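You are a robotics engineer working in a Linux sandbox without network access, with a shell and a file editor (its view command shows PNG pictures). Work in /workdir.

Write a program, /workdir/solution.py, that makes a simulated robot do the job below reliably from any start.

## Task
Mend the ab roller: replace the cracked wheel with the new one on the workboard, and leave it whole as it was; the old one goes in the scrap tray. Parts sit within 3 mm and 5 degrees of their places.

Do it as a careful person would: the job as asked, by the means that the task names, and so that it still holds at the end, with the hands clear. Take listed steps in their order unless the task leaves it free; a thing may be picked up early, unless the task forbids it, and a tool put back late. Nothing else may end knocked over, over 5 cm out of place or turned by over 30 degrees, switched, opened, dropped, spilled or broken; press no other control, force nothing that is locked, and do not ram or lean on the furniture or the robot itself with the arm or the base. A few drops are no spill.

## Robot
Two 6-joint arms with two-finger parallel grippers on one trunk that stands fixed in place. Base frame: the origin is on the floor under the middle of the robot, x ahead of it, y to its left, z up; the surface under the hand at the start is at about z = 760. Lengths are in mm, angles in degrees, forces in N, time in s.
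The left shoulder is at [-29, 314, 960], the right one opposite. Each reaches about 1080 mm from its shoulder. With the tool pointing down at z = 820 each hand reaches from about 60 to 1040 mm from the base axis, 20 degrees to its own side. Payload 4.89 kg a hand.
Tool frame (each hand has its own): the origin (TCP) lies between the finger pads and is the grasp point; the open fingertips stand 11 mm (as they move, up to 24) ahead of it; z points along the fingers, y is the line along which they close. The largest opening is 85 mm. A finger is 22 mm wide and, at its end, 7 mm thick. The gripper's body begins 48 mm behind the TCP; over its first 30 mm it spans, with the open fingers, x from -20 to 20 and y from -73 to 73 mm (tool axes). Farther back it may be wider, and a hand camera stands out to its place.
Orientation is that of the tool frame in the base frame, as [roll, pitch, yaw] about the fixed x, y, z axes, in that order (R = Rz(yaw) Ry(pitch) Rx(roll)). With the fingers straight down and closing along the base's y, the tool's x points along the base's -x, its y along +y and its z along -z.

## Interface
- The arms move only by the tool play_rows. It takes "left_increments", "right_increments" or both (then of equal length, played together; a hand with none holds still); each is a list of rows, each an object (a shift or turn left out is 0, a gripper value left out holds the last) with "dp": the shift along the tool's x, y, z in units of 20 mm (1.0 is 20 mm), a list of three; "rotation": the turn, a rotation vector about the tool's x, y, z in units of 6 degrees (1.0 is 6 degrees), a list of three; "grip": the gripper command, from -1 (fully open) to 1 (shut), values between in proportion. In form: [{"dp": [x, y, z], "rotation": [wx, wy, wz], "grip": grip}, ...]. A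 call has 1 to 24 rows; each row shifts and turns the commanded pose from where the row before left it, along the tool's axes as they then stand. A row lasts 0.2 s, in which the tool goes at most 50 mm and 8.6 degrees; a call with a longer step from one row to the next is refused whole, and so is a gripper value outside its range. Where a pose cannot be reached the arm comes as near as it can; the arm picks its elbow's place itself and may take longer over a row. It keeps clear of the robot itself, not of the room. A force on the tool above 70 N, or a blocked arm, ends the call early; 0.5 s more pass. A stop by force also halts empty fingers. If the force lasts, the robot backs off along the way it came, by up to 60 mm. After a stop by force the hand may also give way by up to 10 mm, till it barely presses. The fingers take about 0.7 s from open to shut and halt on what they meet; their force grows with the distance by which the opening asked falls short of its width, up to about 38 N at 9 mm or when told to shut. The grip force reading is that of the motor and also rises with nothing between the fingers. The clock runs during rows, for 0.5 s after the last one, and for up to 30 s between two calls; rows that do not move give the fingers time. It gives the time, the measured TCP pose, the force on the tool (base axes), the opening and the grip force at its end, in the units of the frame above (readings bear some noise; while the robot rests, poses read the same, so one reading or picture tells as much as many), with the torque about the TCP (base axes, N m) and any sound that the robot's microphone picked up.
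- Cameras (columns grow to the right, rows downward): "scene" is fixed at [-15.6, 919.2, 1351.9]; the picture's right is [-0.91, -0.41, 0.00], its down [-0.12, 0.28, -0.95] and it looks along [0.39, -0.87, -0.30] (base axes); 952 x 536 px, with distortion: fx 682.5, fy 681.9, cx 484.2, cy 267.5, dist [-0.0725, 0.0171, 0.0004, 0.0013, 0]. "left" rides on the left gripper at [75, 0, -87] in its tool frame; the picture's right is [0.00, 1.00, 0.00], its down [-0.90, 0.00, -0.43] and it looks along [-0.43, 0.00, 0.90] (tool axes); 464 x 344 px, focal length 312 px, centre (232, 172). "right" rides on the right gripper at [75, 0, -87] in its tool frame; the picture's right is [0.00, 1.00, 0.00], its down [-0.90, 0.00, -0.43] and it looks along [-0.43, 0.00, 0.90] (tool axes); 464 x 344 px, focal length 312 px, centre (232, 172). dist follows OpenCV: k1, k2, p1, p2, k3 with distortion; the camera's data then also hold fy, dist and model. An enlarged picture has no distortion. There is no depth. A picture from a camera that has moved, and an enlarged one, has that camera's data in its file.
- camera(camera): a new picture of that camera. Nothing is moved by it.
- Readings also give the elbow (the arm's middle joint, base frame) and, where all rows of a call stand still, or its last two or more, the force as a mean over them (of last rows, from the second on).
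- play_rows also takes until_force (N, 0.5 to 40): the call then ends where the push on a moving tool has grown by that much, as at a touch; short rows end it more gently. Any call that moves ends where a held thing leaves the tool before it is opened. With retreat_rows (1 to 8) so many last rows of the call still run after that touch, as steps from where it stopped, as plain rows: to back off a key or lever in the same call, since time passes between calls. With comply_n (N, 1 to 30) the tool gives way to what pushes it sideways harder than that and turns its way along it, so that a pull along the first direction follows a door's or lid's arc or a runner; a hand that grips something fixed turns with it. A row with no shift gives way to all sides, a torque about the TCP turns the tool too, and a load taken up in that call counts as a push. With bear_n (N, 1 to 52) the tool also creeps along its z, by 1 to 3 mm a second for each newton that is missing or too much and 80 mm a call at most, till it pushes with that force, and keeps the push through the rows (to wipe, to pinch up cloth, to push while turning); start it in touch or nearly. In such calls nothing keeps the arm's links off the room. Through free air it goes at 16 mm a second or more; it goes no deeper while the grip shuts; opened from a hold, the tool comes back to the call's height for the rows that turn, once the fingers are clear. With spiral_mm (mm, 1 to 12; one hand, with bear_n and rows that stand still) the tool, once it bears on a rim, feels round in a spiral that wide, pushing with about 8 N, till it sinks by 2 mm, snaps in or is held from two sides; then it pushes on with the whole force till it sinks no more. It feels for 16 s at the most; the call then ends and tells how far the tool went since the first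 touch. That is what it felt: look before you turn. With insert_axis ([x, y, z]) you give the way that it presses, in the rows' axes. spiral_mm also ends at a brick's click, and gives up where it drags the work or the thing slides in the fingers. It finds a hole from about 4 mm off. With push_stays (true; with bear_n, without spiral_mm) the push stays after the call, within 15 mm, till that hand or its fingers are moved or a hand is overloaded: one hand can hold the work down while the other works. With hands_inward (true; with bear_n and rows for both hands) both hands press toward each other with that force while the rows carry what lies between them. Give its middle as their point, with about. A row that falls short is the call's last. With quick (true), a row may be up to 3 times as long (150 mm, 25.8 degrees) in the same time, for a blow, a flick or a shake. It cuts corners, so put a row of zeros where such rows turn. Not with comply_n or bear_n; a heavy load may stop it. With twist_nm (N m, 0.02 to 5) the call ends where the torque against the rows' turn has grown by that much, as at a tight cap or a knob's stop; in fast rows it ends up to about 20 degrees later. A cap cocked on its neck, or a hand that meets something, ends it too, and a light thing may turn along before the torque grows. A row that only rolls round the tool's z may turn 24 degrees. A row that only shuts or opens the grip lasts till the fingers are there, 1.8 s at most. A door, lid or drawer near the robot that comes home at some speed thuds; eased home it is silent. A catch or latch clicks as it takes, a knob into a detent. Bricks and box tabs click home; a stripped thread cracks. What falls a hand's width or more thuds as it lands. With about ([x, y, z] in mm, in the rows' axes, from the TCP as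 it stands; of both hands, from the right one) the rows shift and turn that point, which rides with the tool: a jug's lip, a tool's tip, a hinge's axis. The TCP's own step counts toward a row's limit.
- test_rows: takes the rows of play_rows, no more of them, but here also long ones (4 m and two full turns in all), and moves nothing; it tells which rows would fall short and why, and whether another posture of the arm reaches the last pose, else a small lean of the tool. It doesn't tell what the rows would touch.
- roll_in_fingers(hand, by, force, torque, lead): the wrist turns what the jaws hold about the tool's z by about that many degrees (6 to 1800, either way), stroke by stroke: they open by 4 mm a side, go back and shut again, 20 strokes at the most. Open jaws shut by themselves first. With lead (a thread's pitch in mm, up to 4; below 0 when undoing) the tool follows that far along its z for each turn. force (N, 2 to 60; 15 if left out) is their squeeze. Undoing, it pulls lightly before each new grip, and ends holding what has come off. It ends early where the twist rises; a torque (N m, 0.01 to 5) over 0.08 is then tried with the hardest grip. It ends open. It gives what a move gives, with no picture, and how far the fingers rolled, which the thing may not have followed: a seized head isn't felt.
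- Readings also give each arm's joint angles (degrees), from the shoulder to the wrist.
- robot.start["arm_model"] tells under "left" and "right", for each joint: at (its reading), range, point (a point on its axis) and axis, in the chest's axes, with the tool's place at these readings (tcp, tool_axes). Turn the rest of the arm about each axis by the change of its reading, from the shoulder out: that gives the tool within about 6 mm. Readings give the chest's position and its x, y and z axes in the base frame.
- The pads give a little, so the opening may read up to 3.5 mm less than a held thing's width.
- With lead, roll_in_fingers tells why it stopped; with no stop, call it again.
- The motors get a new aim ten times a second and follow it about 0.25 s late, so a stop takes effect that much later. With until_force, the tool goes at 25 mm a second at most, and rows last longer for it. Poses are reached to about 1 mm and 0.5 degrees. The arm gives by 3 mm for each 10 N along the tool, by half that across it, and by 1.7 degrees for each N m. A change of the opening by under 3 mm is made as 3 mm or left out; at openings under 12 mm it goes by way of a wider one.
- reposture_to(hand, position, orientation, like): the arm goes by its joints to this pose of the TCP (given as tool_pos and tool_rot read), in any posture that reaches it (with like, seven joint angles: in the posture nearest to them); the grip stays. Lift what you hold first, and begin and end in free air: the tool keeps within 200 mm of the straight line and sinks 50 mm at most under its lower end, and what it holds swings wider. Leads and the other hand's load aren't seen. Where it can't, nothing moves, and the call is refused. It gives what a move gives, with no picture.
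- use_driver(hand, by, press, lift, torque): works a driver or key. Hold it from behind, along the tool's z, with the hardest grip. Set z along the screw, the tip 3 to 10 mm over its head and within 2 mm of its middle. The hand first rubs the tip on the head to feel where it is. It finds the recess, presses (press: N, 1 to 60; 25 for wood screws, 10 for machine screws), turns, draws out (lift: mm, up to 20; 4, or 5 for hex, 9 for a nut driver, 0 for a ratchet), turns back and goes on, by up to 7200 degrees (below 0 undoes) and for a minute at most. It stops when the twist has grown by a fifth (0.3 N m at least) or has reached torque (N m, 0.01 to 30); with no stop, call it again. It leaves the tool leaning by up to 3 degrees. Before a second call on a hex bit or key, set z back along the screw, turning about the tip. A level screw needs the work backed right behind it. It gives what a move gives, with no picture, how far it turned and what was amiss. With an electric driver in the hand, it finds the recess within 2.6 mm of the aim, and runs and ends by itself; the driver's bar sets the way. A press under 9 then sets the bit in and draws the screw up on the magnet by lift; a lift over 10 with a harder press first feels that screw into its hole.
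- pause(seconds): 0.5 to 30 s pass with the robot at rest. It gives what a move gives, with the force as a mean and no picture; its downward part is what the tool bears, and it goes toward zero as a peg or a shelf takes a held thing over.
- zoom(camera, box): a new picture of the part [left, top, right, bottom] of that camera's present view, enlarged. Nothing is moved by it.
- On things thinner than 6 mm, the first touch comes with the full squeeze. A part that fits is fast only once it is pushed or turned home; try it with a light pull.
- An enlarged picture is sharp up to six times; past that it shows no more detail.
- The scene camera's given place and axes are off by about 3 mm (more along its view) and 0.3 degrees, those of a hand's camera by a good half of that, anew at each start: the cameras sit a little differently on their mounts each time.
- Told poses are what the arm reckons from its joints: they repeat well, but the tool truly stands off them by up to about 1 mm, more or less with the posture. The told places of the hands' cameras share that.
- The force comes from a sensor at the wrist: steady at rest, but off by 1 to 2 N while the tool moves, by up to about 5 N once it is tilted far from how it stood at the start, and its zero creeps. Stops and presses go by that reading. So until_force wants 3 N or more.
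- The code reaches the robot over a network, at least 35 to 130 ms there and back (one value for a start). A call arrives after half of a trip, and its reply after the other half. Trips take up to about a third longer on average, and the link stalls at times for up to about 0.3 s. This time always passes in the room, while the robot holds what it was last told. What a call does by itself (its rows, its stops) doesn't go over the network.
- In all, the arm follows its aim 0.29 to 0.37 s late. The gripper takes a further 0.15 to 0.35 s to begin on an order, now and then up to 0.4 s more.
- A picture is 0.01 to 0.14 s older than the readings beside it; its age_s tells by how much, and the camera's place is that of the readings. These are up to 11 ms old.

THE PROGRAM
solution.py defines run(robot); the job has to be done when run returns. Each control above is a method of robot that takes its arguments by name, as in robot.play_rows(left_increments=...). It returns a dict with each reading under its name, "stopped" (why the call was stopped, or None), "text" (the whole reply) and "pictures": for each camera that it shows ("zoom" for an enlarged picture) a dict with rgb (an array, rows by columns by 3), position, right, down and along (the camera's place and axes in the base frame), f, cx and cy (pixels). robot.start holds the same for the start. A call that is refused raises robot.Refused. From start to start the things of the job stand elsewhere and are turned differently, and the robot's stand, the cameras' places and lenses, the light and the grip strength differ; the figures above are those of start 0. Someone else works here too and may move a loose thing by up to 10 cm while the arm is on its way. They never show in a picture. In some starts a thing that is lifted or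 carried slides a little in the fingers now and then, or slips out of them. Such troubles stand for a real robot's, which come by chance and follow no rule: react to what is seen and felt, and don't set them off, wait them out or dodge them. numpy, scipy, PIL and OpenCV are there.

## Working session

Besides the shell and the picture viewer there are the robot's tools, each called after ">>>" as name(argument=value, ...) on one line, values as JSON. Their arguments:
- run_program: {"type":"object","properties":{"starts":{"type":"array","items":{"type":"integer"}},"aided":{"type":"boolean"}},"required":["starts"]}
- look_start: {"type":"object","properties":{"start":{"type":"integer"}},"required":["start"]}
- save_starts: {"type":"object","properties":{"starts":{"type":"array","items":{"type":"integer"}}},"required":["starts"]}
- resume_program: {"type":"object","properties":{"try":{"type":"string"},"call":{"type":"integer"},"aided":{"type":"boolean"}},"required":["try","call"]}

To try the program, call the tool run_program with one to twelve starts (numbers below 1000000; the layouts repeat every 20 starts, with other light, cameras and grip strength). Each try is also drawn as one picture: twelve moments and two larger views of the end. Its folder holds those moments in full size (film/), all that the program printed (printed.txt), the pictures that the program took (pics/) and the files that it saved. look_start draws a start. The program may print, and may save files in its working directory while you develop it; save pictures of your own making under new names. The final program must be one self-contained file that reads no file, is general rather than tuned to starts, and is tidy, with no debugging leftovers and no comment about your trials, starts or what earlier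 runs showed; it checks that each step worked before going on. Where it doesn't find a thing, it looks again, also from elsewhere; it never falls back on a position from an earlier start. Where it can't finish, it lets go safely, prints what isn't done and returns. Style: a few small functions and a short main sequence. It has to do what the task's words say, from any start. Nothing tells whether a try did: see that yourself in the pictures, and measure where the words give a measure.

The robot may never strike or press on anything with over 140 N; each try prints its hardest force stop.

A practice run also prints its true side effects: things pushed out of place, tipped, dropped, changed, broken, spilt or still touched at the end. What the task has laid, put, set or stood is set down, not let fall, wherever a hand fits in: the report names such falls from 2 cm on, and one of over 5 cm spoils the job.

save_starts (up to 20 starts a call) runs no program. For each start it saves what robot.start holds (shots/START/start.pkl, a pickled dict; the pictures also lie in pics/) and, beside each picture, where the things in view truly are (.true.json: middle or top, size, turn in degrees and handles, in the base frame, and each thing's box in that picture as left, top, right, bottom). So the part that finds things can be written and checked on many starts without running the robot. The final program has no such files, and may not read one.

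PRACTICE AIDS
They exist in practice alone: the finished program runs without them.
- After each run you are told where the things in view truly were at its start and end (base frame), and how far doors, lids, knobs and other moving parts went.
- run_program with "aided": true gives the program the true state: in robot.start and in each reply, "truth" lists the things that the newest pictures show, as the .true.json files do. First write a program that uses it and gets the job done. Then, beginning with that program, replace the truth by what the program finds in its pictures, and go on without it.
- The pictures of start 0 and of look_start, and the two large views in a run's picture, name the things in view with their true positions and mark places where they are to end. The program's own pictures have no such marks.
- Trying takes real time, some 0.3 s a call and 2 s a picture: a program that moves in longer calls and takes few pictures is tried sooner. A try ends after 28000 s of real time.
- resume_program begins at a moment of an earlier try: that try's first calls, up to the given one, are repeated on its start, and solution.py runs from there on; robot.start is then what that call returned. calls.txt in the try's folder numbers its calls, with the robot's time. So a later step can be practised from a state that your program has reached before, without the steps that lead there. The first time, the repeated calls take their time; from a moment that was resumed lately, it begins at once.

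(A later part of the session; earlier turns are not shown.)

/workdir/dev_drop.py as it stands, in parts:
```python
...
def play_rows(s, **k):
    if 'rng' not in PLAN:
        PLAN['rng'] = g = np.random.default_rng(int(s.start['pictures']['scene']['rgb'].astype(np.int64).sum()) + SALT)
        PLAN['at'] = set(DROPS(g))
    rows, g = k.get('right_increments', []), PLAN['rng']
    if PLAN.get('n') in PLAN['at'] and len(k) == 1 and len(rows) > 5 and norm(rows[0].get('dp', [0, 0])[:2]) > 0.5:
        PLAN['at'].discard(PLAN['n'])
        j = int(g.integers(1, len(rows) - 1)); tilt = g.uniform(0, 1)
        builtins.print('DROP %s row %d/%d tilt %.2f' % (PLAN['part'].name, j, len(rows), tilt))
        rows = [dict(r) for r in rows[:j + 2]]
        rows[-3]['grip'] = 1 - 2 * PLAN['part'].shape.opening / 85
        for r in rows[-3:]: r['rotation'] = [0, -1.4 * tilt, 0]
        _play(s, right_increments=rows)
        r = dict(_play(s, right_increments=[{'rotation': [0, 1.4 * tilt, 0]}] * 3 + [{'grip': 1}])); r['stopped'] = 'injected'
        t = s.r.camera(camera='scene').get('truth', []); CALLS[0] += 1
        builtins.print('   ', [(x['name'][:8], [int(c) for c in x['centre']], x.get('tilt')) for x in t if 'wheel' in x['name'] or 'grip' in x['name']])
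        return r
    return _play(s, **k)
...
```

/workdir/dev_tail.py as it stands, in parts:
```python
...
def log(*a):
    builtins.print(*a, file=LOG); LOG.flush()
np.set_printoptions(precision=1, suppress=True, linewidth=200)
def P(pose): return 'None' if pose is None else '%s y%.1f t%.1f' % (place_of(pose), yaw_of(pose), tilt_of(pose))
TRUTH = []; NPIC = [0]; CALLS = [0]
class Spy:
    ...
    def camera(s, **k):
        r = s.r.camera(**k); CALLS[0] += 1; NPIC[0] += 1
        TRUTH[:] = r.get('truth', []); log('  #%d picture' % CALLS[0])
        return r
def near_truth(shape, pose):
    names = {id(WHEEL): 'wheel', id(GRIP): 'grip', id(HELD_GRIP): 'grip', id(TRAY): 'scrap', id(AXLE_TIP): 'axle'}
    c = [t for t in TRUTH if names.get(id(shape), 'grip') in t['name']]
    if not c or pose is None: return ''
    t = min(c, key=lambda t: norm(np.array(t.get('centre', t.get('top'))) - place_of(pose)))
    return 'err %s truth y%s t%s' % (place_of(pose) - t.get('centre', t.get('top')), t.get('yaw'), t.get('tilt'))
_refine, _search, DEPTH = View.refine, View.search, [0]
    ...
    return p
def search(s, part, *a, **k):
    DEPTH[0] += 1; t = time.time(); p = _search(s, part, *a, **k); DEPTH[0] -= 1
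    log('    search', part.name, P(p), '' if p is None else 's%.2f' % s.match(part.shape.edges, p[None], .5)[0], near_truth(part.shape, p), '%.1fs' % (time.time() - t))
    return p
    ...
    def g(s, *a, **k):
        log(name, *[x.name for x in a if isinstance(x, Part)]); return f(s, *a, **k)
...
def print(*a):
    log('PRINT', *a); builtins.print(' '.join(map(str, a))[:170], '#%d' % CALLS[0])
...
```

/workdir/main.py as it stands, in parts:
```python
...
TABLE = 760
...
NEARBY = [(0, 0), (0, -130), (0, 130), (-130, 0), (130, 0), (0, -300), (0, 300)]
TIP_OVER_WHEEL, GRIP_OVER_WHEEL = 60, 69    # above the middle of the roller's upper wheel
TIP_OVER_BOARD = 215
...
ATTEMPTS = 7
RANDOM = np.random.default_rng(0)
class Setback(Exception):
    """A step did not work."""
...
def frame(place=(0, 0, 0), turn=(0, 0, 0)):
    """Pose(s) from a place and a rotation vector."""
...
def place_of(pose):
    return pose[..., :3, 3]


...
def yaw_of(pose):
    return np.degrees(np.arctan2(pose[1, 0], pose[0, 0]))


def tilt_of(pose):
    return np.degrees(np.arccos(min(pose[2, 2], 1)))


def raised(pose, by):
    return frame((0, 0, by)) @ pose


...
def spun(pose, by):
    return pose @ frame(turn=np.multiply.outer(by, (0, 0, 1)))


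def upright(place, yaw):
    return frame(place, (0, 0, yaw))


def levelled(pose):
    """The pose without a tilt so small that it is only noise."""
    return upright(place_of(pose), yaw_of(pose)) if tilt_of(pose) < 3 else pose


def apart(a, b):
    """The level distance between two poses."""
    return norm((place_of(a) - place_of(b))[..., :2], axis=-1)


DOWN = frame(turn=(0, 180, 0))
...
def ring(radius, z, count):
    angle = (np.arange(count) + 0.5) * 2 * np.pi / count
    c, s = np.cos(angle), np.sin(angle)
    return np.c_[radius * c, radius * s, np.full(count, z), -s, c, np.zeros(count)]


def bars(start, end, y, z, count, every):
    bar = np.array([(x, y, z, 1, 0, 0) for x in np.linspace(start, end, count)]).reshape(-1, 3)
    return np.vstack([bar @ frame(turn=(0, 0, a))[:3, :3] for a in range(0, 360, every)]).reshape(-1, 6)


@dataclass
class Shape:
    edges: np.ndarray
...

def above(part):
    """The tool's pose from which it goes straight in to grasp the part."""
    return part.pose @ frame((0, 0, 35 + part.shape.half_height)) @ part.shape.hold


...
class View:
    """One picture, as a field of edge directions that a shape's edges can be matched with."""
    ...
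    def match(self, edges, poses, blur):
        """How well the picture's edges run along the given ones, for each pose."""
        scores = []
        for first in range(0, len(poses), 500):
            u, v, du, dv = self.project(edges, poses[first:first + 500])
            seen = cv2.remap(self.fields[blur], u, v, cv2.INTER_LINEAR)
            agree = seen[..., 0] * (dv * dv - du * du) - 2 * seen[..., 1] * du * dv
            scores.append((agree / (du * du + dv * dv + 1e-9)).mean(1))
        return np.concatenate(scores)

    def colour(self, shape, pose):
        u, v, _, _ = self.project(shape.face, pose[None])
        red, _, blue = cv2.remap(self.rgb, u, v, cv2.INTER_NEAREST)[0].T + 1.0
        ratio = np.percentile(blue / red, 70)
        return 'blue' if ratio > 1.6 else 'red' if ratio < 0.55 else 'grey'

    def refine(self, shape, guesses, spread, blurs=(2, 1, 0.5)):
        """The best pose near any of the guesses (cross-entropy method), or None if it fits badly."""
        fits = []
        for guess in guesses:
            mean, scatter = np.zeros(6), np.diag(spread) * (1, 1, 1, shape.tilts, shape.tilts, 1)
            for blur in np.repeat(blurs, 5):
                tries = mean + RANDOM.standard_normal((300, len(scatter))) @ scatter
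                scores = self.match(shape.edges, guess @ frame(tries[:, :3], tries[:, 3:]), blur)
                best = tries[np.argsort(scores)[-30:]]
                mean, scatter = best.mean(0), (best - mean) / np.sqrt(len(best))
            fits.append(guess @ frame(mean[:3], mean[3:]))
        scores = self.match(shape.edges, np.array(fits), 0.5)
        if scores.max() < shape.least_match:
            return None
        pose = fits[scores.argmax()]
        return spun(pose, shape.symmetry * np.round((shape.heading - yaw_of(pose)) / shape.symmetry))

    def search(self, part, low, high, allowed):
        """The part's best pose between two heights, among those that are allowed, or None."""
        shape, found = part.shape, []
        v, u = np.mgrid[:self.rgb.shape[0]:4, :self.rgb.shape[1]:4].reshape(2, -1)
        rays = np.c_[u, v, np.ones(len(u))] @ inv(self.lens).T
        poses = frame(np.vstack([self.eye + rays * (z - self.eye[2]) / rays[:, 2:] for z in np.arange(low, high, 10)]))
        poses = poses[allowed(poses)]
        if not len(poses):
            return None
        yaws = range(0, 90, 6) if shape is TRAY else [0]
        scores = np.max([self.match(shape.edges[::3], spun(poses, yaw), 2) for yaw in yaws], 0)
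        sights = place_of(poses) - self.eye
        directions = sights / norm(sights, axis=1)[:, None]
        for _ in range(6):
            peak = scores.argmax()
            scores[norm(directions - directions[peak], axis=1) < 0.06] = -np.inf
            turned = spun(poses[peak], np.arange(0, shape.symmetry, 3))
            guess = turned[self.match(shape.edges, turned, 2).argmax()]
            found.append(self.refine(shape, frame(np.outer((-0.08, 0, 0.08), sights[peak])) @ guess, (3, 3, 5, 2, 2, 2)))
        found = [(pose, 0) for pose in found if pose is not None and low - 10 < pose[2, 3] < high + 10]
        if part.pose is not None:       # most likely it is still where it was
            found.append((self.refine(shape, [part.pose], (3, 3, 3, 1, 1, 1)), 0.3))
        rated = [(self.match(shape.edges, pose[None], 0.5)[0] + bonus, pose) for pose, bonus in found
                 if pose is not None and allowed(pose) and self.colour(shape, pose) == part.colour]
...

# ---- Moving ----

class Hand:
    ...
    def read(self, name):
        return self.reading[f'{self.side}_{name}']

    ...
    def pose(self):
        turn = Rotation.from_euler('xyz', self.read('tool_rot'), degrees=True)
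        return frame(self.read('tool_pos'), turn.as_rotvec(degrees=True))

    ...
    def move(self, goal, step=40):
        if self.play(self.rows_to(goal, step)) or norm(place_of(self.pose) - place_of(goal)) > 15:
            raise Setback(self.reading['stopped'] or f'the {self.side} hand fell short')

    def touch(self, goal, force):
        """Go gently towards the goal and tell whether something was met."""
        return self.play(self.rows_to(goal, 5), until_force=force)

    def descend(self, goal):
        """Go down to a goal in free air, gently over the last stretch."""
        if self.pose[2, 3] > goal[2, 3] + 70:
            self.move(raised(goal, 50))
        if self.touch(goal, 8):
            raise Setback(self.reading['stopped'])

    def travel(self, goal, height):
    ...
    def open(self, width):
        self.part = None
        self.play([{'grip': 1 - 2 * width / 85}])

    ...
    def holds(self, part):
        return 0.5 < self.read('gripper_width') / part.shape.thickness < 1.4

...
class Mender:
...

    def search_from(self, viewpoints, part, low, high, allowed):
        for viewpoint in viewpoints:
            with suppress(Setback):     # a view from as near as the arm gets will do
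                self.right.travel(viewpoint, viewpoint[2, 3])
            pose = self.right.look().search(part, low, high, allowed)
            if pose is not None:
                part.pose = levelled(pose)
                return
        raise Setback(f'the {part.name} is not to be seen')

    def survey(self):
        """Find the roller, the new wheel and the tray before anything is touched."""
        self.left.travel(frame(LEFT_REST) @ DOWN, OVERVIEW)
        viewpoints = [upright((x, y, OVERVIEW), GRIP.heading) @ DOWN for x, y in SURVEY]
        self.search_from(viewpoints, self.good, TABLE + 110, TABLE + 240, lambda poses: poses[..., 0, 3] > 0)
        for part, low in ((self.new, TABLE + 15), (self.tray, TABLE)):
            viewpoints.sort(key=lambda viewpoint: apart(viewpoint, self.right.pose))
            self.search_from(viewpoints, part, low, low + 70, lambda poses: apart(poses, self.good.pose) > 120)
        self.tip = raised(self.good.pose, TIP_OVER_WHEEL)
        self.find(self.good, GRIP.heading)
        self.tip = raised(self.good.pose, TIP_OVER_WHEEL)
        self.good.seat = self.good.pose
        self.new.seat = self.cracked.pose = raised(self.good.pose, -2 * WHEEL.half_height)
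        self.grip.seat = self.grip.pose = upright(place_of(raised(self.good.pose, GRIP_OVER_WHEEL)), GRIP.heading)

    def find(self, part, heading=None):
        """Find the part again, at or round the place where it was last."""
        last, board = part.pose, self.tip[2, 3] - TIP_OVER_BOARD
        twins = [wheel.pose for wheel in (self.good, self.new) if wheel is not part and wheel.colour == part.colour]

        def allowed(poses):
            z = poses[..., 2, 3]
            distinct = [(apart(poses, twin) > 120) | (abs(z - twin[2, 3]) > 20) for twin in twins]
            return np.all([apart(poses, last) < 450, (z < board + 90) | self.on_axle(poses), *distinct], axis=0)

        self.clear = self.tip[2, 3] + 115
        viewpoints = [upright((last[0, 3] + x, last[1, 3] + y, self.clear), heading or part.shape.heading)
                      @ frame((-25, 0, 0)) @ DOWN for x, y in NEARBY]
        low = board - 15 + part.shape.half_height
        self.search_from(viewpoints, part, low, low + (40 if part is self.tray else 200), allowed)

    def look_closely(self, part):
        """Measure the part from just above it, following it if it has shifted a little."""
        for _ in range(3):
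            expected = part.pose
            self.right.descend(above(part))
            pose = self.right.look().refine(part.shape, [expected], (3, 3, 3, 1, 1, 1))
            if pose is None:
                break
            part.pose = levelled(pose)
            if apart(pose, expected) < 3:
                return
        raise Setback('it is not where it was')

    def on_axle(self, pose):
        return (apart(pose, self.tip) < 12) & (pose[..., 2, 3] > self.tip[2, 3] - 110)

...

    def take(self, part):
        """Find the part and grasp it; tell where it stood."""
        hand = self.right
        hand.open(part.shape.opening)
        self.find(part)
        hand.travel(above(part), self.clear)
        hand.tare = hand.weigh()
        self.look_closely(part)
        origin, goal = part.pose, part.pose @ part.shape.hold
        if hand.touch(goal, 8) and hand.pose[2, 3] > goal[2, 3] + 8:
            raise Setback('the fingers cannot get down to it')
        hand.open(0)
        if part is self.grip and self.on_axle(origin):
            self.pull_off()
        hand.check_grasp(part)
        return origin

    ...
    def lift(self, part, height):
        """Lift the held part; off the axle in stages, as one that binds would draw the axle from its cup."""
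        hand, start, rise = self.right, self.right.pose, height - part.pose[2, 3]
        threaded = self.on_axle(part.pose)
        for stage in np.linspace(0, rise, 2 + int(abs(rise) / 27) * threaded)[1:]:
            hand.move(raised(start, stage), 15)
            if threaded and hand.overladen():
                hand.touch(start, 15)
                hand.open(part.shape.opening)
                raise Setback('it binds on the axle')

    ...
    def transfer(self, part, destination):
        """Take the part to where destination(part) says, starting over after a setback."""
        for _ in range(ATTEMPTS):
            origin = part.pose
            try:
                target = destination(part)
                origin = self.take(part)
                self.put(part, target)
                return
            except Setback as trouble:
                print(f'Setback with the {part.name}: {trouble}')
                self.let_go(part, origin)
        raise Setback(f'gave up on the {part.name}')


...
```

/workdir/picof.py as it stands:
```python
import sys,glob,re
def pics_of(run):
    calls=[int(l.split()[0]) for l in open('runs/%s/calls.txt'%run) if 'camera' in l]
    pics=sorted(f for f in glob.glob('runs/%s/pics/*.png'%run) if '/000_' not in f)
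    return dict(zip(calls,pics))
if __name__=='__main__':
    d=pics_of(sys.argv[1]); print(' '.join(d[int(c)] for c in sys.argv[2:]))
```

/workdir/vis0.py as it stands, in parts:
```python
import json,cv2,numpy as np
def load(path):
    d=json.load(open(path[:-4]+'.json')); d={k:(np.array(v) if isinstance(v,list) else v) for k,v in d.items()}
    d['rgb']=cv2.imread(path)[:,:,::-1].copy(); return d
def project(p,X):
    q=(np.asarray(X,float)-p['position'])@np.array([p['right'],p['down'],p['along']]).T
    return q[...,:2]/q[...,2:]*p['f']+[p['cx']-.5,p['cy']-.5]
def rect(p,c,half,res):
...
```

View /tmp/m1.png

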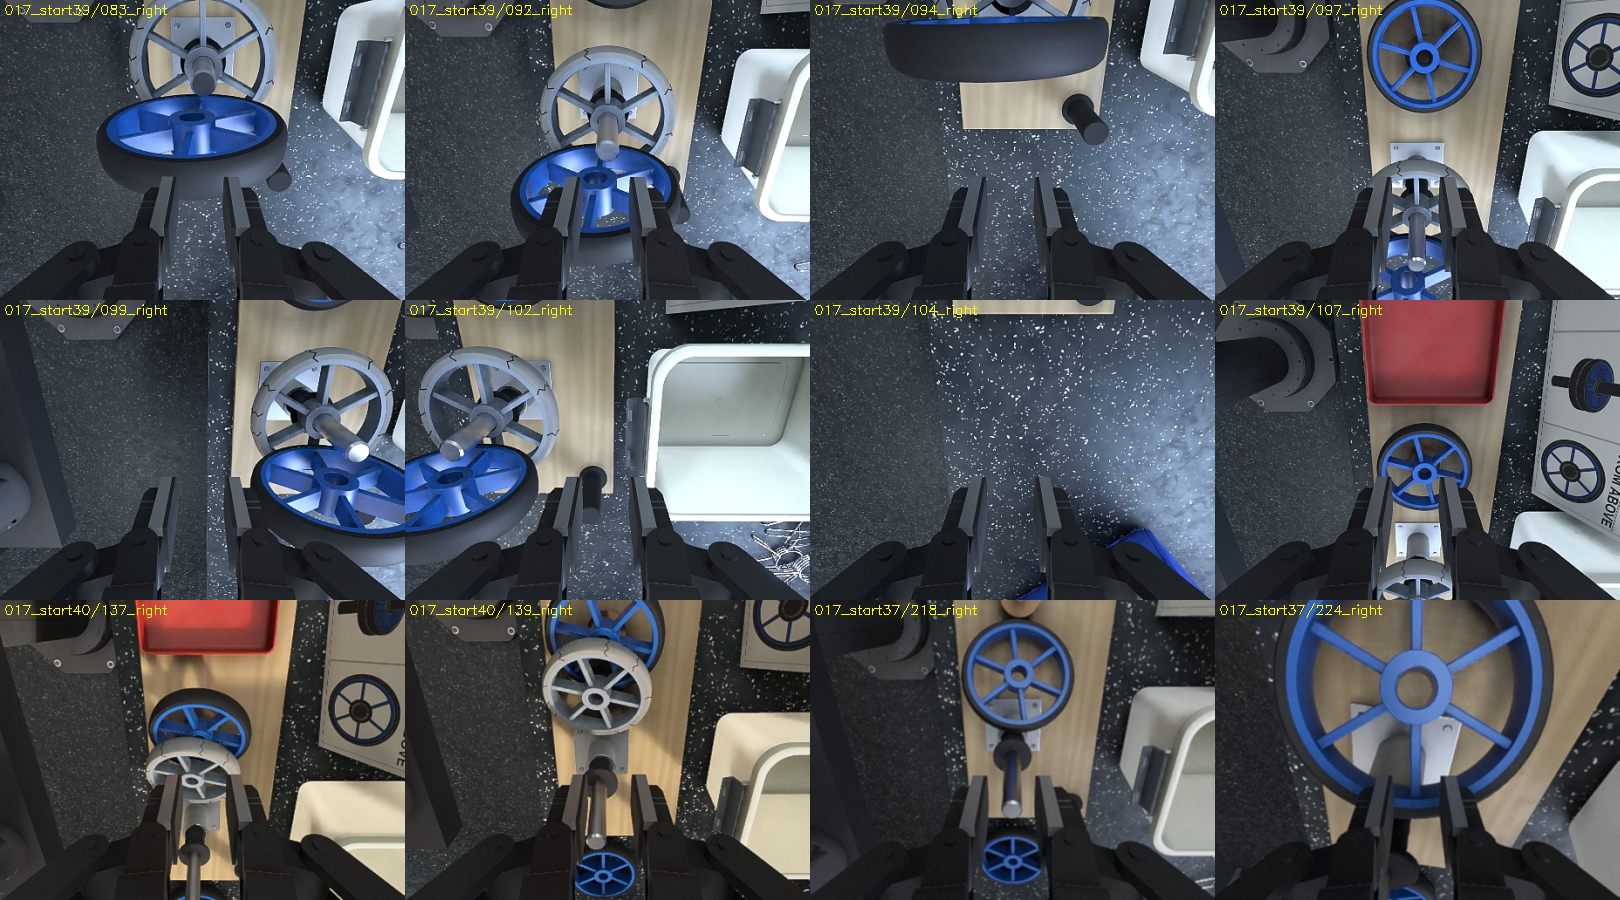

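```bash
cd /workdir && python3 - <<'EOF'
s=open('main.py').read()
def rep(a,b):
    global s
    assert s.count(a)==1,(a,s.count(a))
    s=s.replace(a,b)
a=s.index("@dataclass\nclass Shape"); b=s.index("def above(part)")
s=s[:a]+'''def leanings(tilt, count):
    return tilt * ring(1, 0, count)[:, :3]


@dataclass
class Shape:
    edges: np.ndarray
    least_match: float
    freedom: tuple              # the shifts and turns that a fit may vary
    face: np.ndarray = None     # where its colour shows
    postures: tuple = ((0, 0, 0),)      # the turns in which it is searched for
    spins: tuple = (0,)         # the turns about its axis that are then told apart
    heading: float = -90        # the yaw at which the hand works on it
    half_height: float = 0
    hold: np.ndarray = None     # the pose of the tool that grasps it
    thickness: float = 0        # between the fingers
    opening: float = 85


WHEEL = Shape(np.vstack([ring(73.8, 10.5, 30), ring(66, 13, 60), ring(61, 13, 60), ring(60.8, -12.5, 60),
                         ring(18.8, 15, 36), ring(10.4, 15, 24),
                         bars(22, 56, 2.8, 11, 6, 60), bars(22, 56, -2.8, 11, 6, 60)]),
              0.65, (1, 1, 1, 1, 1, 1), ring(63.5, 13, 40), spins=range(0, 60, 3), half_height=15,
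              hold=frame((42, 0, 14)) @ DOWN, thickness=6, opening=22)
FALLEN_WHEEL = replace(WHEEL, postures=[(0, 0, 0), *leanings(25, 6), *leanings(50, 10)])
GRIP = Shape(np.vstack([ring(25.2, -50, 48), ring(16.5, 51, 24), ring(15, 53, 24)]),
             0.55, (1, 1, 1, 0, 0, 0), ring(8, 53, 12), heading=90, half_height=53,
             hold=frame((0, 0, 18)) @ DOWN, thickness=34, opening=70)
HELD_GRIP = replace(GRIP, edges=GRIP.edges[(GRIP.edges[:, 2] < 0) | (GRIP.edges[:, 0] < -7)], freedom=(1, 1, 1, 1, 1, 0))
TRAY = Shape(bars(-75, 75, 88.5, 30, 32, 90), 1.0, (1, 1, 1, 0, 0, 1), ring(40, 0, 12),
             postures=[(0, 0, yaw) for yaw in range(0, 90, 6)])
AXLE_TIP = Shape(np.vstack([ring(8.2, 0.4, 36), ring(10, -2.4, 36)]), 0.9, (1, 1, 0, 0, 0, 0))


@dataclass(eq=False)
class Part:
    name: str
    shape: Shape
    colour: str
    parking: tuple = None       # how far ahead of and beside the axle it waits to go back on
    pose: np.ndarray = None     # where it was last seen or held
    seat: np.ndarray = None     # where it belongs on the axle


'''+s[b:]
a=s.index("    def refine(self"); b=s.index("# ---- Moving ----")
s=s[:a]+'''    def refine(self, shape, guesses, spread, blurs=(2, 1, 0.5)):
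        """The best pose near any of the guesses (cross-entropy method), or None if it fits badly."""
        fits = []
        for guess in guesses:
            mean, scatter = np.zeros(6), np.diag(spread) * shape.freedom
            for blur in np.repeat(blurs, 5):
                tries = mean + RANDOM.standard_normal((300, len(scatter))) @ scatter
                scores = self.match(shape.edges, guess @ frame(tries[:, :3], tries[:, 3:]), blur)
                best = tries[np.argsort(scores)[-30:]]
                mean, scatter = best.mean(0), (best - mean) / np.sqrt(len(best))
            fits.append(guess @ frame(mean[:3], mean[3:]))
        scores = self.match(shape.edges, np.array(fits), 0.5)
        return fits[scores.argmax()] if scores.max() >= shape.least_match else None

    def search(self, shape, colour, low, high, allowed, last=None):
        """The best pose of such a part between two heights, among those that are allowed, or None."""
        v, u = np.mgrid[:self.rgb.shape[0]:4, :self.rgb.shape[1]:4].reshape(2, -1)
        rays = np.c_[u, v, np.ones(len(u))] @ inv(self.lens).T
        places = np.vstack([self.eye + rays * (z - self.eye[2]) / rays[:, 2:] for z in np.arange(low, high, 10)])
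        poses, found = upright(places[allowed(frame(places))], shape.heading), []
        if not len(poses):
            return None
        postures = frame(turn=shape.postures)
        scores = np.array([self.match(shape.edges[::3], poses @ posture, 2) for posture in postures])
        poses, scores = poses @ postures[scores.argmax(0)], scores.max(0)
        sights = place_of(poses) - self.eye
        directions = sights / norm(sights, axis=1)[:, None]
        for _ in range(6):
            peak = scores.argmax()
            scores[norm(directions - directions[peak], axis=1) < 0.06] = -np.inf
            turned = spun(poses[peak], shape.spins)
            guess = turned[self.match(shape.edges, turned, 2).argmax()]
            guesses = frame(np.outer((-0.08, 0, 0.08), sights[peak])) @ guess
            found.append(self.refine(shape, guesses, (3, 3, 5, 4, 4, 2)))
        found = [(pose, 0) for pose in found if pose is not None and low - 10 < pose[2, 3] < high + 10]
        if last is not None:        # most likely it is still where it was
            found.append((self.refine(shape, [last], (3, 3, 3, 1, 1, 1)), 0.3))
        rated = [(self.match(shape.edges, pose[None], 0.5)[0] + bonus, pose) for pose, bonus in found
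                 if pose is not None and allowed(pose) and self.colour(shape, pose) == colour]
        return max(rated, key=lambda entry: entry[0], default=(0, None))[1]


'''+s[b:]
open('main2.py','w').write(s)
EOF
cat > t4.py <<'EOF'
import time, numpy as np, main2 as m
from picof import pics_of
from vis0 import load
np.set_printoptions(precision=1,suppress=True)
cases=[('016_start32',69,'blue',(639,-613,829,57)),('016_start32',77,'blue',(639,-613,829,57)),('017_start40',113,'grey',(461,-246,818,25)),('017_start40',115,'grey',(461,-246,818,25)),
('017_start37',185,'blue',(472,-68,822,29)),('017_start35',158,'blue',(643,-107,802,9)),('017_start38',165,'blue',(467,-21,803,12)),('017_start39',68,'blue',(557,-298,982,92)),('017_start39',75,'blue',(557,-298,982,92))]
for r,c,col,t in cases:
    v=m.View(load(pics_of(r)[c]))
    for sh in (m.WHEEL,m.FALLEN_WHEEL):
        t0=time.time()
        p=v.search(sh,col,774,870 if t[2]<900 else 1000,lambda p:m.norm(m.place_of(p)[...,:2]-t[:2],axis=-1)<(200 if t[2]<900 else 80))
        print(r,c,None if p is None else (m.place_of(p)-t[:3],round(m.tilt_of(p)),t[3],round(float(v.match(sh.edges,p[None],.5)[0]),2)),'%.1fs'%(time.time()-t0))
EOF
python3 t4.py
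```

```text
016_start32 69 (array([ -1.1,  -4.8, -10.4]), 55, 57, 0.94) 1.6s
016_start32 69 (array([-0.5, -0.6, -4.1]), 57, 57, 1.06) 4.8s
016_start32 77 (array([ -0.5,  -5.5, -23.8]), 53, 57, 0.91) 1.7s
016_start32 77 (array([-0.1, -0.6, -3.5]), 57, 57, 1.32) 6.0s
017_start40 113 None 1.7s
017_start40 113 None 5.6s
017_start40 115 (array([ 2.2, -3.5, -6. ]), 25, 25, 1.12) 1.7s
017_start40 115 (array([ 2.3, -3.5, -5.9]), 25, 25, 1.12) 6.0s
017_start37 185 (array([-0.3,  2. ,  4.3]), 29, 29, 1.4) 1.5s
017_start37 185 (array([-0.3,  2. ,  4.2]), 29, 29, 1.4) 5.6s
017_start35 158 (array([1.7, 1.5, 0.3]), 9, 9, 1.47) 1.5s
017_start35 158 (array([1.7, 1.5, 0.3]), 9, 9, 1.47) 5.5s
017_start38 165 (array([ 1.2, -0.9, -1. ]), 12, 12, 1.45) 1.6s
017_start38 165 (array([ 1.2, -0.9, -1.1]), 12, 12, 1.45) 4.9s
017_start39 68 (array([  8.4,  41.4, -81.7]), 0, 92, 0.84) 1.5s
017_start39 68 (array([  8.4,  41.4, -81.8]), 1, 92, 0.84) 4.2s
017_start39 75 None 1.5s
017_start39 75 None 3.7s
```

```bash
cd /workdir && cat > t5.py <<'EOF'
import time, numpy as np, main2 as m
from picof import pics_of
from vis0 import load
np.set_printoptions(precision=1,suppress=True)
# pictures that show the leaflet and other things: anything found away from the true wheels is a false find
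cases=[('017_start39',(81,85,87),[(575,-70),(565,-255),(557,-298)]),('012_start22',(69,74),[(575,-20),(565,-205),(535,-489)]),('017_start40',(108,113),[(473,-176),(461,-246),(463,-641)]),('012_start21',(65,72,76),[(625,-120),(642,-594)]),('017_start37',(120,),[(475,30),(465,-155),(465,-446)])]
for r,cs,true in cases:
  for c in cs:
    v=m.View(load(pics_of(r)[c]))
    ok=lambda p:np.all([m.norm(m.place_of(p)[...,:2]-t,axis=-1)>90 for t in true],axis=0)
    for col in ('blue','grey'):
        p=v.search(m.FALLEN_WHEEL,col,774,870,ok)
        print(r,c,col,None if p is None else (m.place_of(p),round(m.tilt_of(p)),round(float(v.match(m.WHEEL.edges,p[None],.5)[0]),2)))
EOF
python3 t5.py
```

```text
017_start39 81 blue None
017_start39 81 grey (array([ 726. , -551.6,  776.7]), 49, 0.91)
017_start39 85 blue None
017_start39 85 grey None
017_start39 87 blue None
017_start39 87 grey None
012_start22 69 blue None
012_start22 69 grey (array([ 845.9, -154.4,  818.4]), 68, 1.06)
012_start22 74 blue None
012_start22 74 grey None
017_start40 108 blue None
017_start40 108 grey None
017_start40 113 blue None
017_start40 113 grey (array([ 765.3, -381.4,  791.3]), 48, 1.04)
012_start21 65 blue None
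012_start21 65 grey None
012_start21 72 blue None
012_start21 72 grey (array([ 871.2, -376.8,  788. ]), 50, 0.69)
012_start21 76 blue None
012_start21 76 grey None
017_start37 120 blue None
017_start37 120 grey None
```

```bash
cd /workdir && cat > t5.py <<'EOF'
import time, numpy as np, main2 as m
from picof import pics_of
from vis0 import load
np.set_printoptions(precision=2,suppress=True)
E=m.WHEEL.edges
def subs(v,p):
    return np.array([v.match(e,p[None],.5)[0] for e in (E,E[:210],E[210:270],E[270:])]), np.array([v.match(E[k::1][:0] if 0 else E[(np.degrees(np.arctan2(E[:,1],E[:,0]))%360//90==k)],p[None],.5)[0] for k in range(4)])
cases=[('017_start39',(81,),[(575,-70),(565,-255),(557,-298)]),('012_start22',(69,),[(575,-20),(565,-205),(535,-489)]),('017_start40',(113,),[(473,-176),(461,-246),(463,-641)]),('012_start21',(72,),[(625,-120),(642,-594)])]
for r,cs,true in cases:
  for c in cs:
    v=m.View(load(pics_of(r)[c]))
    ok=lambda p:np.all([m.norm(m.place_of(p)[...,:2]-t,axis=-1)>90 for t in true],axis=0)
    for sh in (m.FALLEN_WHEEL,m.WHEEL):
        p=v.search(sh,'grey',774,870,ok)
        print('false',r,c,None if p is None else (m.place_of(p),round(m.tilt_of(p)),*subs(v,p)))
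cases=[('016_start32',69,'blue',(639,-613,829,57)),('016_start32',77,'blue',(639,-613,829,57)),('017_start40',115,'grey',(461,-246,818,25)),('017_start37',185,'blue',(472,-68,822,29)),('012_start21',9,'blue',(615,-305,929,0)),('012_start21',5,'blue',(615,-305,929,0)),('017_start37',105,'grey',(465,-155,899,0))]
for r,c,col,t in cases:
    d=pics_of(r); c=min(d,key=lambda k:abs(k-c)); v=m.View(load(d[c]))
    p=v.search(m.FALLEN_WHEEL,col,t[2]-40,t[2]+40,lambda p:m.norm(m.place_of(p)[...,:2]-t[:2],axis=-1)<60)
    print('true ',r,c,None if p is None else (m.place_of(p)-t[:3],round(m.tilt_of(p)),*subs(v,p)))
EOF
python3 t5.py
```

```text
false 017_start39 81 (array([ 786.66, -549.15,  784.85]), 44, array([0.83, 0.73, 1.12, 0.9 ]), array([0.93, 0.38, 1.09, 0.93]))
false 017_start39 81 None
false 012_start22 69 (array([ 843.34, -151.71,  820.49]), 68, array([1.1 , 1.12, 0.79, 1.29]), array([1.12, 1.16, 0.97, 1.15]))
false 012_start22 69 None
false 017_start40 113 (array([ 777.09, -395.76,  775.92]), 48, array([1.05, 0.97, 1.71, 0.71]), array([1.19, 1.08, 0.99, 0.92]))
false 017_start40 113 (array([ 757.59, -343.88,  829.68]), 49, array([0.87, 0.54, 1.94, 0.91]), array([0.7 , 0.93, 0.82, 1.01]))
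false 012_start21 72 (array([ 888.58, -380.3 ,  786.9 ]), 49, array([0.74, 0.62, 0.93, 0.92]), array([0.89, 0.44, 0.76, 0.86]))
false 012_start21 72 None
true  016_start32 69 (array([-0.43, -0.54, -3.91]), 57, array([1.06, 0.79, 1.75, 1.26]), array([0.83, 1.18, 1.38, 0.85]))
true  016_start32 77 (array([-0.11, -0.54, -3.11]), 57, array([1.32, 1.15, 1.74, 1.46]), array([1.29, 1.3 , 1.33, 1.36]))
true  017_start40 115 (array([ 2.29, -3.39, -5.92]), 25, array([1.12, 0.78, 1.76, 1.6 ]), array([1.12, 1.08, 1.19, 1.1 ]))
true  017_start37 185 (array([-0.28,  2.05,  4.17]), 29, array([1.4 , 1.33, 1.47, 1.53]), array([1.31, 1.43, 1.5 , 1.35]))
true  012_start21 9 (array([-0.04,  0.16, -0.41]), 0, array([0.97, 1.19, 0.19, 0.96]), array([1.09, 0.93, 0.83, 1.01]))
true  012_start21 5 (array([-0.29,  0.41,  0.53]), 0, array([0.93, 1.13, 0.17, 0.99]), array([1.06, 0.64, 1.07, 0.96]))
true  017_start37 105 (array([-0.83,  0.66,  1.8 ]), 1, array([1.11, 1.15, 0.75, 1.32]), array([1.09, 1.2 , 1.16, 1.01]))
```

```bash
cd /workdir && python3 - <<'EOF'
s=open('main2.py').read()
def rep(a,b):
    global s
    assert s.count(a)==1,(a,s.count(a))
    s=s.replace(a,b)
rep("""            scores.append((agree / (du * du + dv * dv + 1e-9)).mean(1))
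        return np.concatenate(scores)
""","""            scores.append((agree / (du * du + dv * dv + 1e-9)).mean(1))
        sights = self.eye - place_of(poses)
        facing = (sights * poses[:, :3, 2]).sum(1) > 0.45 * norm(sights, axis=1)
        return np.concatenate(scores) * facing      # seen edge-on, a ring would match any straight line
""")
open('main2.py','w').write(s)
s=open('t5.py').read()
s=s.replace("cases=[('017_start39',(81,)","cases=[('012_start21',(65,70,74,76),[(625,-120),(642,-594)]),('017_start39',(79,81,85,87)").replace("(69,)","(69,71,74)").replace("(113,)","(108,113,115)")
open('t5.py','w').write(s)
EOF
python3 t5.py | cut -c1-150
```

```text
false 012_start21 65 None
false 012_start21 65 None
false 012_start21 70 None
false 012_start21 70 None
false 012_start21 74 None
false 012_start21 74 None
false 012_start21 76 None
false 012_start21 76 None
false 017_start39 79 None
false 017_start39 79 None
false 017_start39 81 None
false 017_start39 81 None
false 017_start39 85 None
false 017_start39 85 None
false 017_start39 87 None
false 017_start39 87 None
false 012_start22 69 None
false 012_start22 69 None
false 012_start22 71 None
false 012_start22 71 None
false 012_start22 74 None
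false 012_start22 74 None
false 017_start40 108 None
false 017_start40 108 None
false 017_start40 113 None
false 017_start40 113 None
false 017_start40 115 None
false 017_start40 115 None
false 012_start21 72 None
false 012_start21 72 None
true  016_start32 69 (array([-0.41, -0.39, -3.69]), 57, array([1.06, 0.8 , 1.74, 1.26]), array([0.83, 1.19, 1.38, 0.85]))
true  016_start32 77 (array([-0.11, -0.58, -3.27]), 57, array([1.32, 1.15, 1.74, 1.46]), array([1.29, 1.3 , 1.34, 1.35]))
true  017_start40 115 (array([ 2.3 , -3.36, -5.83]), 25, array([1.12, 0.78, 1.76, 1.6 ]), array([1.12, 1.08, 1.19, 1.1 ]))
true  017_start37 185 (array([-0.27,  2.06,  4.16]), 29, array([1.4 , 1.33, 1.47, 1.53]), array([1.31, 1.43, 1.5 , 1.35]))
true  012_start21 9 (array([-0.03,  0.23, -0.46]), 0, array([0.97, 1.19, 0.19, 0.97]), array([1.09, 0.93, 0.83, 1.01]))
true  012_start21 5 (array([-0.33,  0.28,  0.79]), 0, array([0.93, 1.13, 0.17, 0.99]), array([1.06, 0.64, 1.07, 0.97]))
true  017_start37 105 (array([-0.81,  0.63,  1.74]), 1, array([1.11, 1.14, 0.75, 1.33]), array([1.09, 1.21, 1.15, 1.01]))
```

```bash
cd /workdir && python3 - <<'EOF'
s=open('main2.py').read()
def rep(a,b):
    global s
    assert s.count(a)==1,(a,s.count(a))
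    s=s.replace(a,b)
rep('''        """Go down to a goal in free air, gently over the last stretch."""
        if self.pose[2, 3] > goal[2, 3] + 70:
            self.move(raised(goal, 50))
        if self.touch(goal, 8):
            raise Setback(self.reading['stopped'])
''','''        """Go gently to a goal that should be in free air."""
        if self.touch(goal, 8):
            raise Setback('something is in the way')
''')
rep("return 0.5 < self.read","return 0.7 < self.read")
rep('''    def search_from(self, viewpoints, part, low, high, allowed):
''','''    def search_from(self, viewpoints, part, shape, low, high, allowed):
''')
rep("search(part, low, high, allowed)","search(shape, part.colour, low, high, allowed, part.pose)")
rep('''        self.search_from(viewpoints, self.good, TABLE + 110, TABLE + 240, lambda poses: poses[..., 0, 3] > 0)
        for part, low in ((self.new, TABLE + 15), (self.tray, TABLE)):
            viewpoints.sort(key=lambda viewpoint: apart(viewpoint, self.right.pose))
            self.search_from(viewpoints, part, low, low + 70, lambda poses: apart(poses, self.good.pose) > 120)
        self.tip = raised(self.good.pose, TIP_OVER_WHEEL)
        self.find(self.good, GRIP.heading)
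''','''        for part, low, high in ((self.good, 110, 240), (self.new, 15, 85), (self.tray, 0, 70)):
            self.search_from(viewpoints, part, part.shape, TABLE + low, TABLE + high, is_level)
            viewpoints.sort(key=lambda viewpoint: apart(viewpoint, self.right.pose))
        self.tip = raised(self.good.pose, TIP_OVER_WHEEL)
        self.find(self.good, GRIP.heading)
        self.choose_spoke(self.good)
''')
rep('''def tilt_of(pose):
    return np.degrees(np.arccos(min(pose[2, 2], 1)))
''','''def is_level(pose, within=10):
    return pose[..., 2, 2] > np.cos(np.radians(within))
''')
rep("if tilt_of(pose) < 3 else pose","if is_level(pose, 3) else pose")
a=s.index("        last, board = part.pose"); b=s.index("    def look_closely")
s=s[:a]+'''        last, board = part.pose, self.tip[2, 3] - TIP_OVER_BOARD

        def allowed(poses):
            places = place_of(poses)
            distinct = [norm(places - place_of(wheel.pose), axis=-1) > 20 for wheel in self.other_wheels(part)]
            supported = (places[..., 2] < board + 90) | self.on_axle(poses)
            return np.all([apart(poses, last) < 450, supported, *distinct], axis=0)

        self.clear = self.tip[2, 3] + 115
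        viewpoints = [upright((last[0, 3] + x, last[1, 3] + y, self.clear), heading or part.shape.heading)
                      @ frame((-25, 0, 0)) @ DOWN for x, y in NEARBY]
        shape, low = LEANING_WHEEL if part.shape is WHEEL else part.shape, board - 15 + part.shape.half_height
        self.search_from(viewpoints, part, shape, low, low + (40 if shape is TRAY else 200), allowed)

    def other_wheels(self, part):
        wheels = (self.good, self.cracked, self.new) if part.shape is WHEEL else ()
        return [wheel for wheel in wheels if wheel is not part and wheel.pose is not None]

    def choose_spoke(self, wheel, rank=0):
        """Turn the wheel's frame to a spoke that is easy for the wrist and keeps the hand from the axle."""
        def effort(pose):
            room = min(apart(pose @ WHEEL.hold @ frame(HAND_CORNERS), self.tip).min(), 130)
            return abs(yaw_of(pose) - WHEEL.heading) / 5 - (0 if self.on_axle(pose) else room)

        wheel.pose = sorted(spun(wheel.pose, range(0, 360, 60)), key=effort)[rank]

'''+s[b:]
s=s.replace('FALLEN_WHEEL','LEANING_WHEEL')
rep("TIP_OVER_WHEEL, GRIP","HAND_CORNERS = [(0, 0, 0), (0, 60, -60), (0, -60, -60), (0, 0, -130), (75, 0, -87)]\nTIP_OVER_WHEEL, GRIP")
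rep('''    def take(self, part):''','''    def take(self, part, attempt):''')
rep('''        self.find(part)
        hand.travel''','''        self.find(part)
        if part.shape is WHEEL:
            self.choose_spoke(part, attempt // 2)
        hand.travel''')
rep("        for _ in range(ATTEMPTS):","        for attempt in range(ATTEMPTS):")
rep("origin = self.take(part)","origin = self.take(part, attempt)")
rep('''        hand, start, rise = self.right, self.right.pose, height - part.pose[2, 3]
        threaded = self.on_axle(part.pose)
''','''        hand, threaded, distance = self.right, self.on_axle(part.pose), apart(part.pose, self.tip)
        overhang = 160 if any(self.on_axle(wheel.pose) for wheel in self.other_wheels(part)) else 110
        if not threaded and distance < overhang:        # draw it out from under the roller first
            outward = (place_of(part.pose) - place_of(self.tip))[:2] * (overhang / distance - 1)
            hand.move(frame((*outward, 20)) @ hand.pose, 5)
        start, rise = hand.pose, height - part.pose[2, 3]
''')
open('main.py','w').write(s)
d=open('dev_tail.py').read()
d=d.replace("def P(pose)","def tilt_of(pose): return np.degrees(np.arccos(min(pose[2, 2], 1)))\ndef P(pose)")
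d=d.replace("""def search(s, part, *a, **k):
    DEPTH[0] += 1; t = time.time(); p = _search(s, part, *a, **k); DEPTH[0] -= 1
    log('    search', part.name, P(p), '' if p is None else 's%.2f' % s.match(part.shape.edges, p[None], .5)[0], near_truth(part.shape, p), '%.1fs' % (time.time() - t))""","""def search(s, shape, colour, *a, **k):
    DEPTH[0] += 1; t = time.time(); p = _search(s, shape, colour, *a, **k); DEPTH[0] -= 1
    log('    search', colour, P(p), '' if p is None else 's%.2f' % s.match(shape.edges, p[None], .5)[0], near_truth(shape, p), '%.1fs' % (time.time() - t))""")
d=d.replace("names = {id(WHEEL): 'wheel',","names = {id(WHEEL): 'wheel', id(LEANING_WHEEL): 'wheel',")
open('dev_tail.py','w').write(d)
d=open('dev_drop.py').read()
d=d.replace("j = int(g.integers(1, len(rows) - 1))","j = int(g.integers(3, len(rows) - 1))").replace("t = s.r.camera(camera='scene').get('truth', []); CALLS[0] += 1","t = s.r.camera(camera='scene').get('truth', []); CALLS[0] += 1").replace("if 'wheel' in x['name'] or 'grip' in x['name']","if 'wheel' in x['name'] and (x.get('tilt') or 1)")
open('dev_drop.py','w').write(d)
EOF
grep -A22 "PRINT Setback with the good" runs/017_start37/log.txt | cut -c1-150 | grep -v picture | tail -9; grep -A30 "PRINT Setback with the new" runs/017_start37/log.txt >/dev/null; sed -n '/^lower new/,/^on_seat/p' runs/017_start37/log.txt | cut -c1-170
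(cat main.py dev_tail.py dev_drop.py; echo "SALT=1
def DROPS(g): return [1, 3, 5, 7]") > solution.py && python3 -c "import solution"; rm -f log.txt
```

```text
  #79 r n3   -> t142 [463.4, -328.8, 854.4] [-179.8, 0.0, 77.8] F[0.5, -0.3, 0.2] w22.1 
  #80 r n1  {'until_force': 8} -> t143 [463.2, -329.0, 855.4] [179.7, 0.2, 78.3] F[0.0, -0.2, 0.1] w22.1 
    refine [ 471.8 -287.4  792. ] y-101.9 t0.2 s1.25 err [-0.2  1.6  3. ] truth y-102.0 t0
  #82 r n10  {'until_force': 8} -> t146 [462.8, -328.6, 806.0] [-179.8, 0.0, 78.3] F[-0.4, -0.4, 0.8] w22.1 
  #83 r n1 1.0  -> t148 [462.8, -328.6, 806.0] [-179.8, 0.0, 78.3] F[-0.3, -0.6, 0.8] w6.1 
    refine [ 471.1 -287.1  791.9] y-101.9 t0.3 s1.07 err [0.1 1.9 2.9] truth y-102.0 t0
put good wheel
  #85 r n16   -> t152 [462.0, -328.5, 1046.0] [-179.8, 0.1, 78.3] F[0.3, -0.2, -1.7] w6.1 
  #86 r n8   -> t155 [465.0, -487.9, 1044.8] [179.8, -0.5, 89.9] F[-0.6, 0.1, -1.1] w6.1 
lower new wheel
  #199 r n24  {'until_force': 5} -> t346 [464.6, -200.1, 907.4] [-180.0, -9.4, 90.3] F[-0.6, -0.4, 0.6] w6.1 stopped in row 24 (right hand): the force on the tool changed
  #200 picture
    refine [ 463.9 -157.   902.3] y-89.7 t0.0 s0.75 err [-1.1  2.   3.3] truth y-90.0 t0
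  #201 r n1 0.48235294117647054  -> t348 [464.5, -200.1, 907.4] [-180.0, -9.4, 90.3] F[0.1, 0.3, 0.5] w22.1 
  #202 r n3   -> t349 [464.1, -199.9, 957.1] [179.9, -9.4, 90.3] F[0.3, 0.0, 0.4] w22.1 
  #203 r n2  {'until_force': 8} -> t350 [463.8, -198.3, 966.8] [179.7, -0.2, 90.3] F[0.6, 0.4, 0.0] w22.1 
  #204 picture
    refine [ 463.3 -156.5  901.8] y-89.5 t0.5 s0.97 err [-0.7  2.5  2.8] truth y-90.0 t0
on_seat good wheel
```

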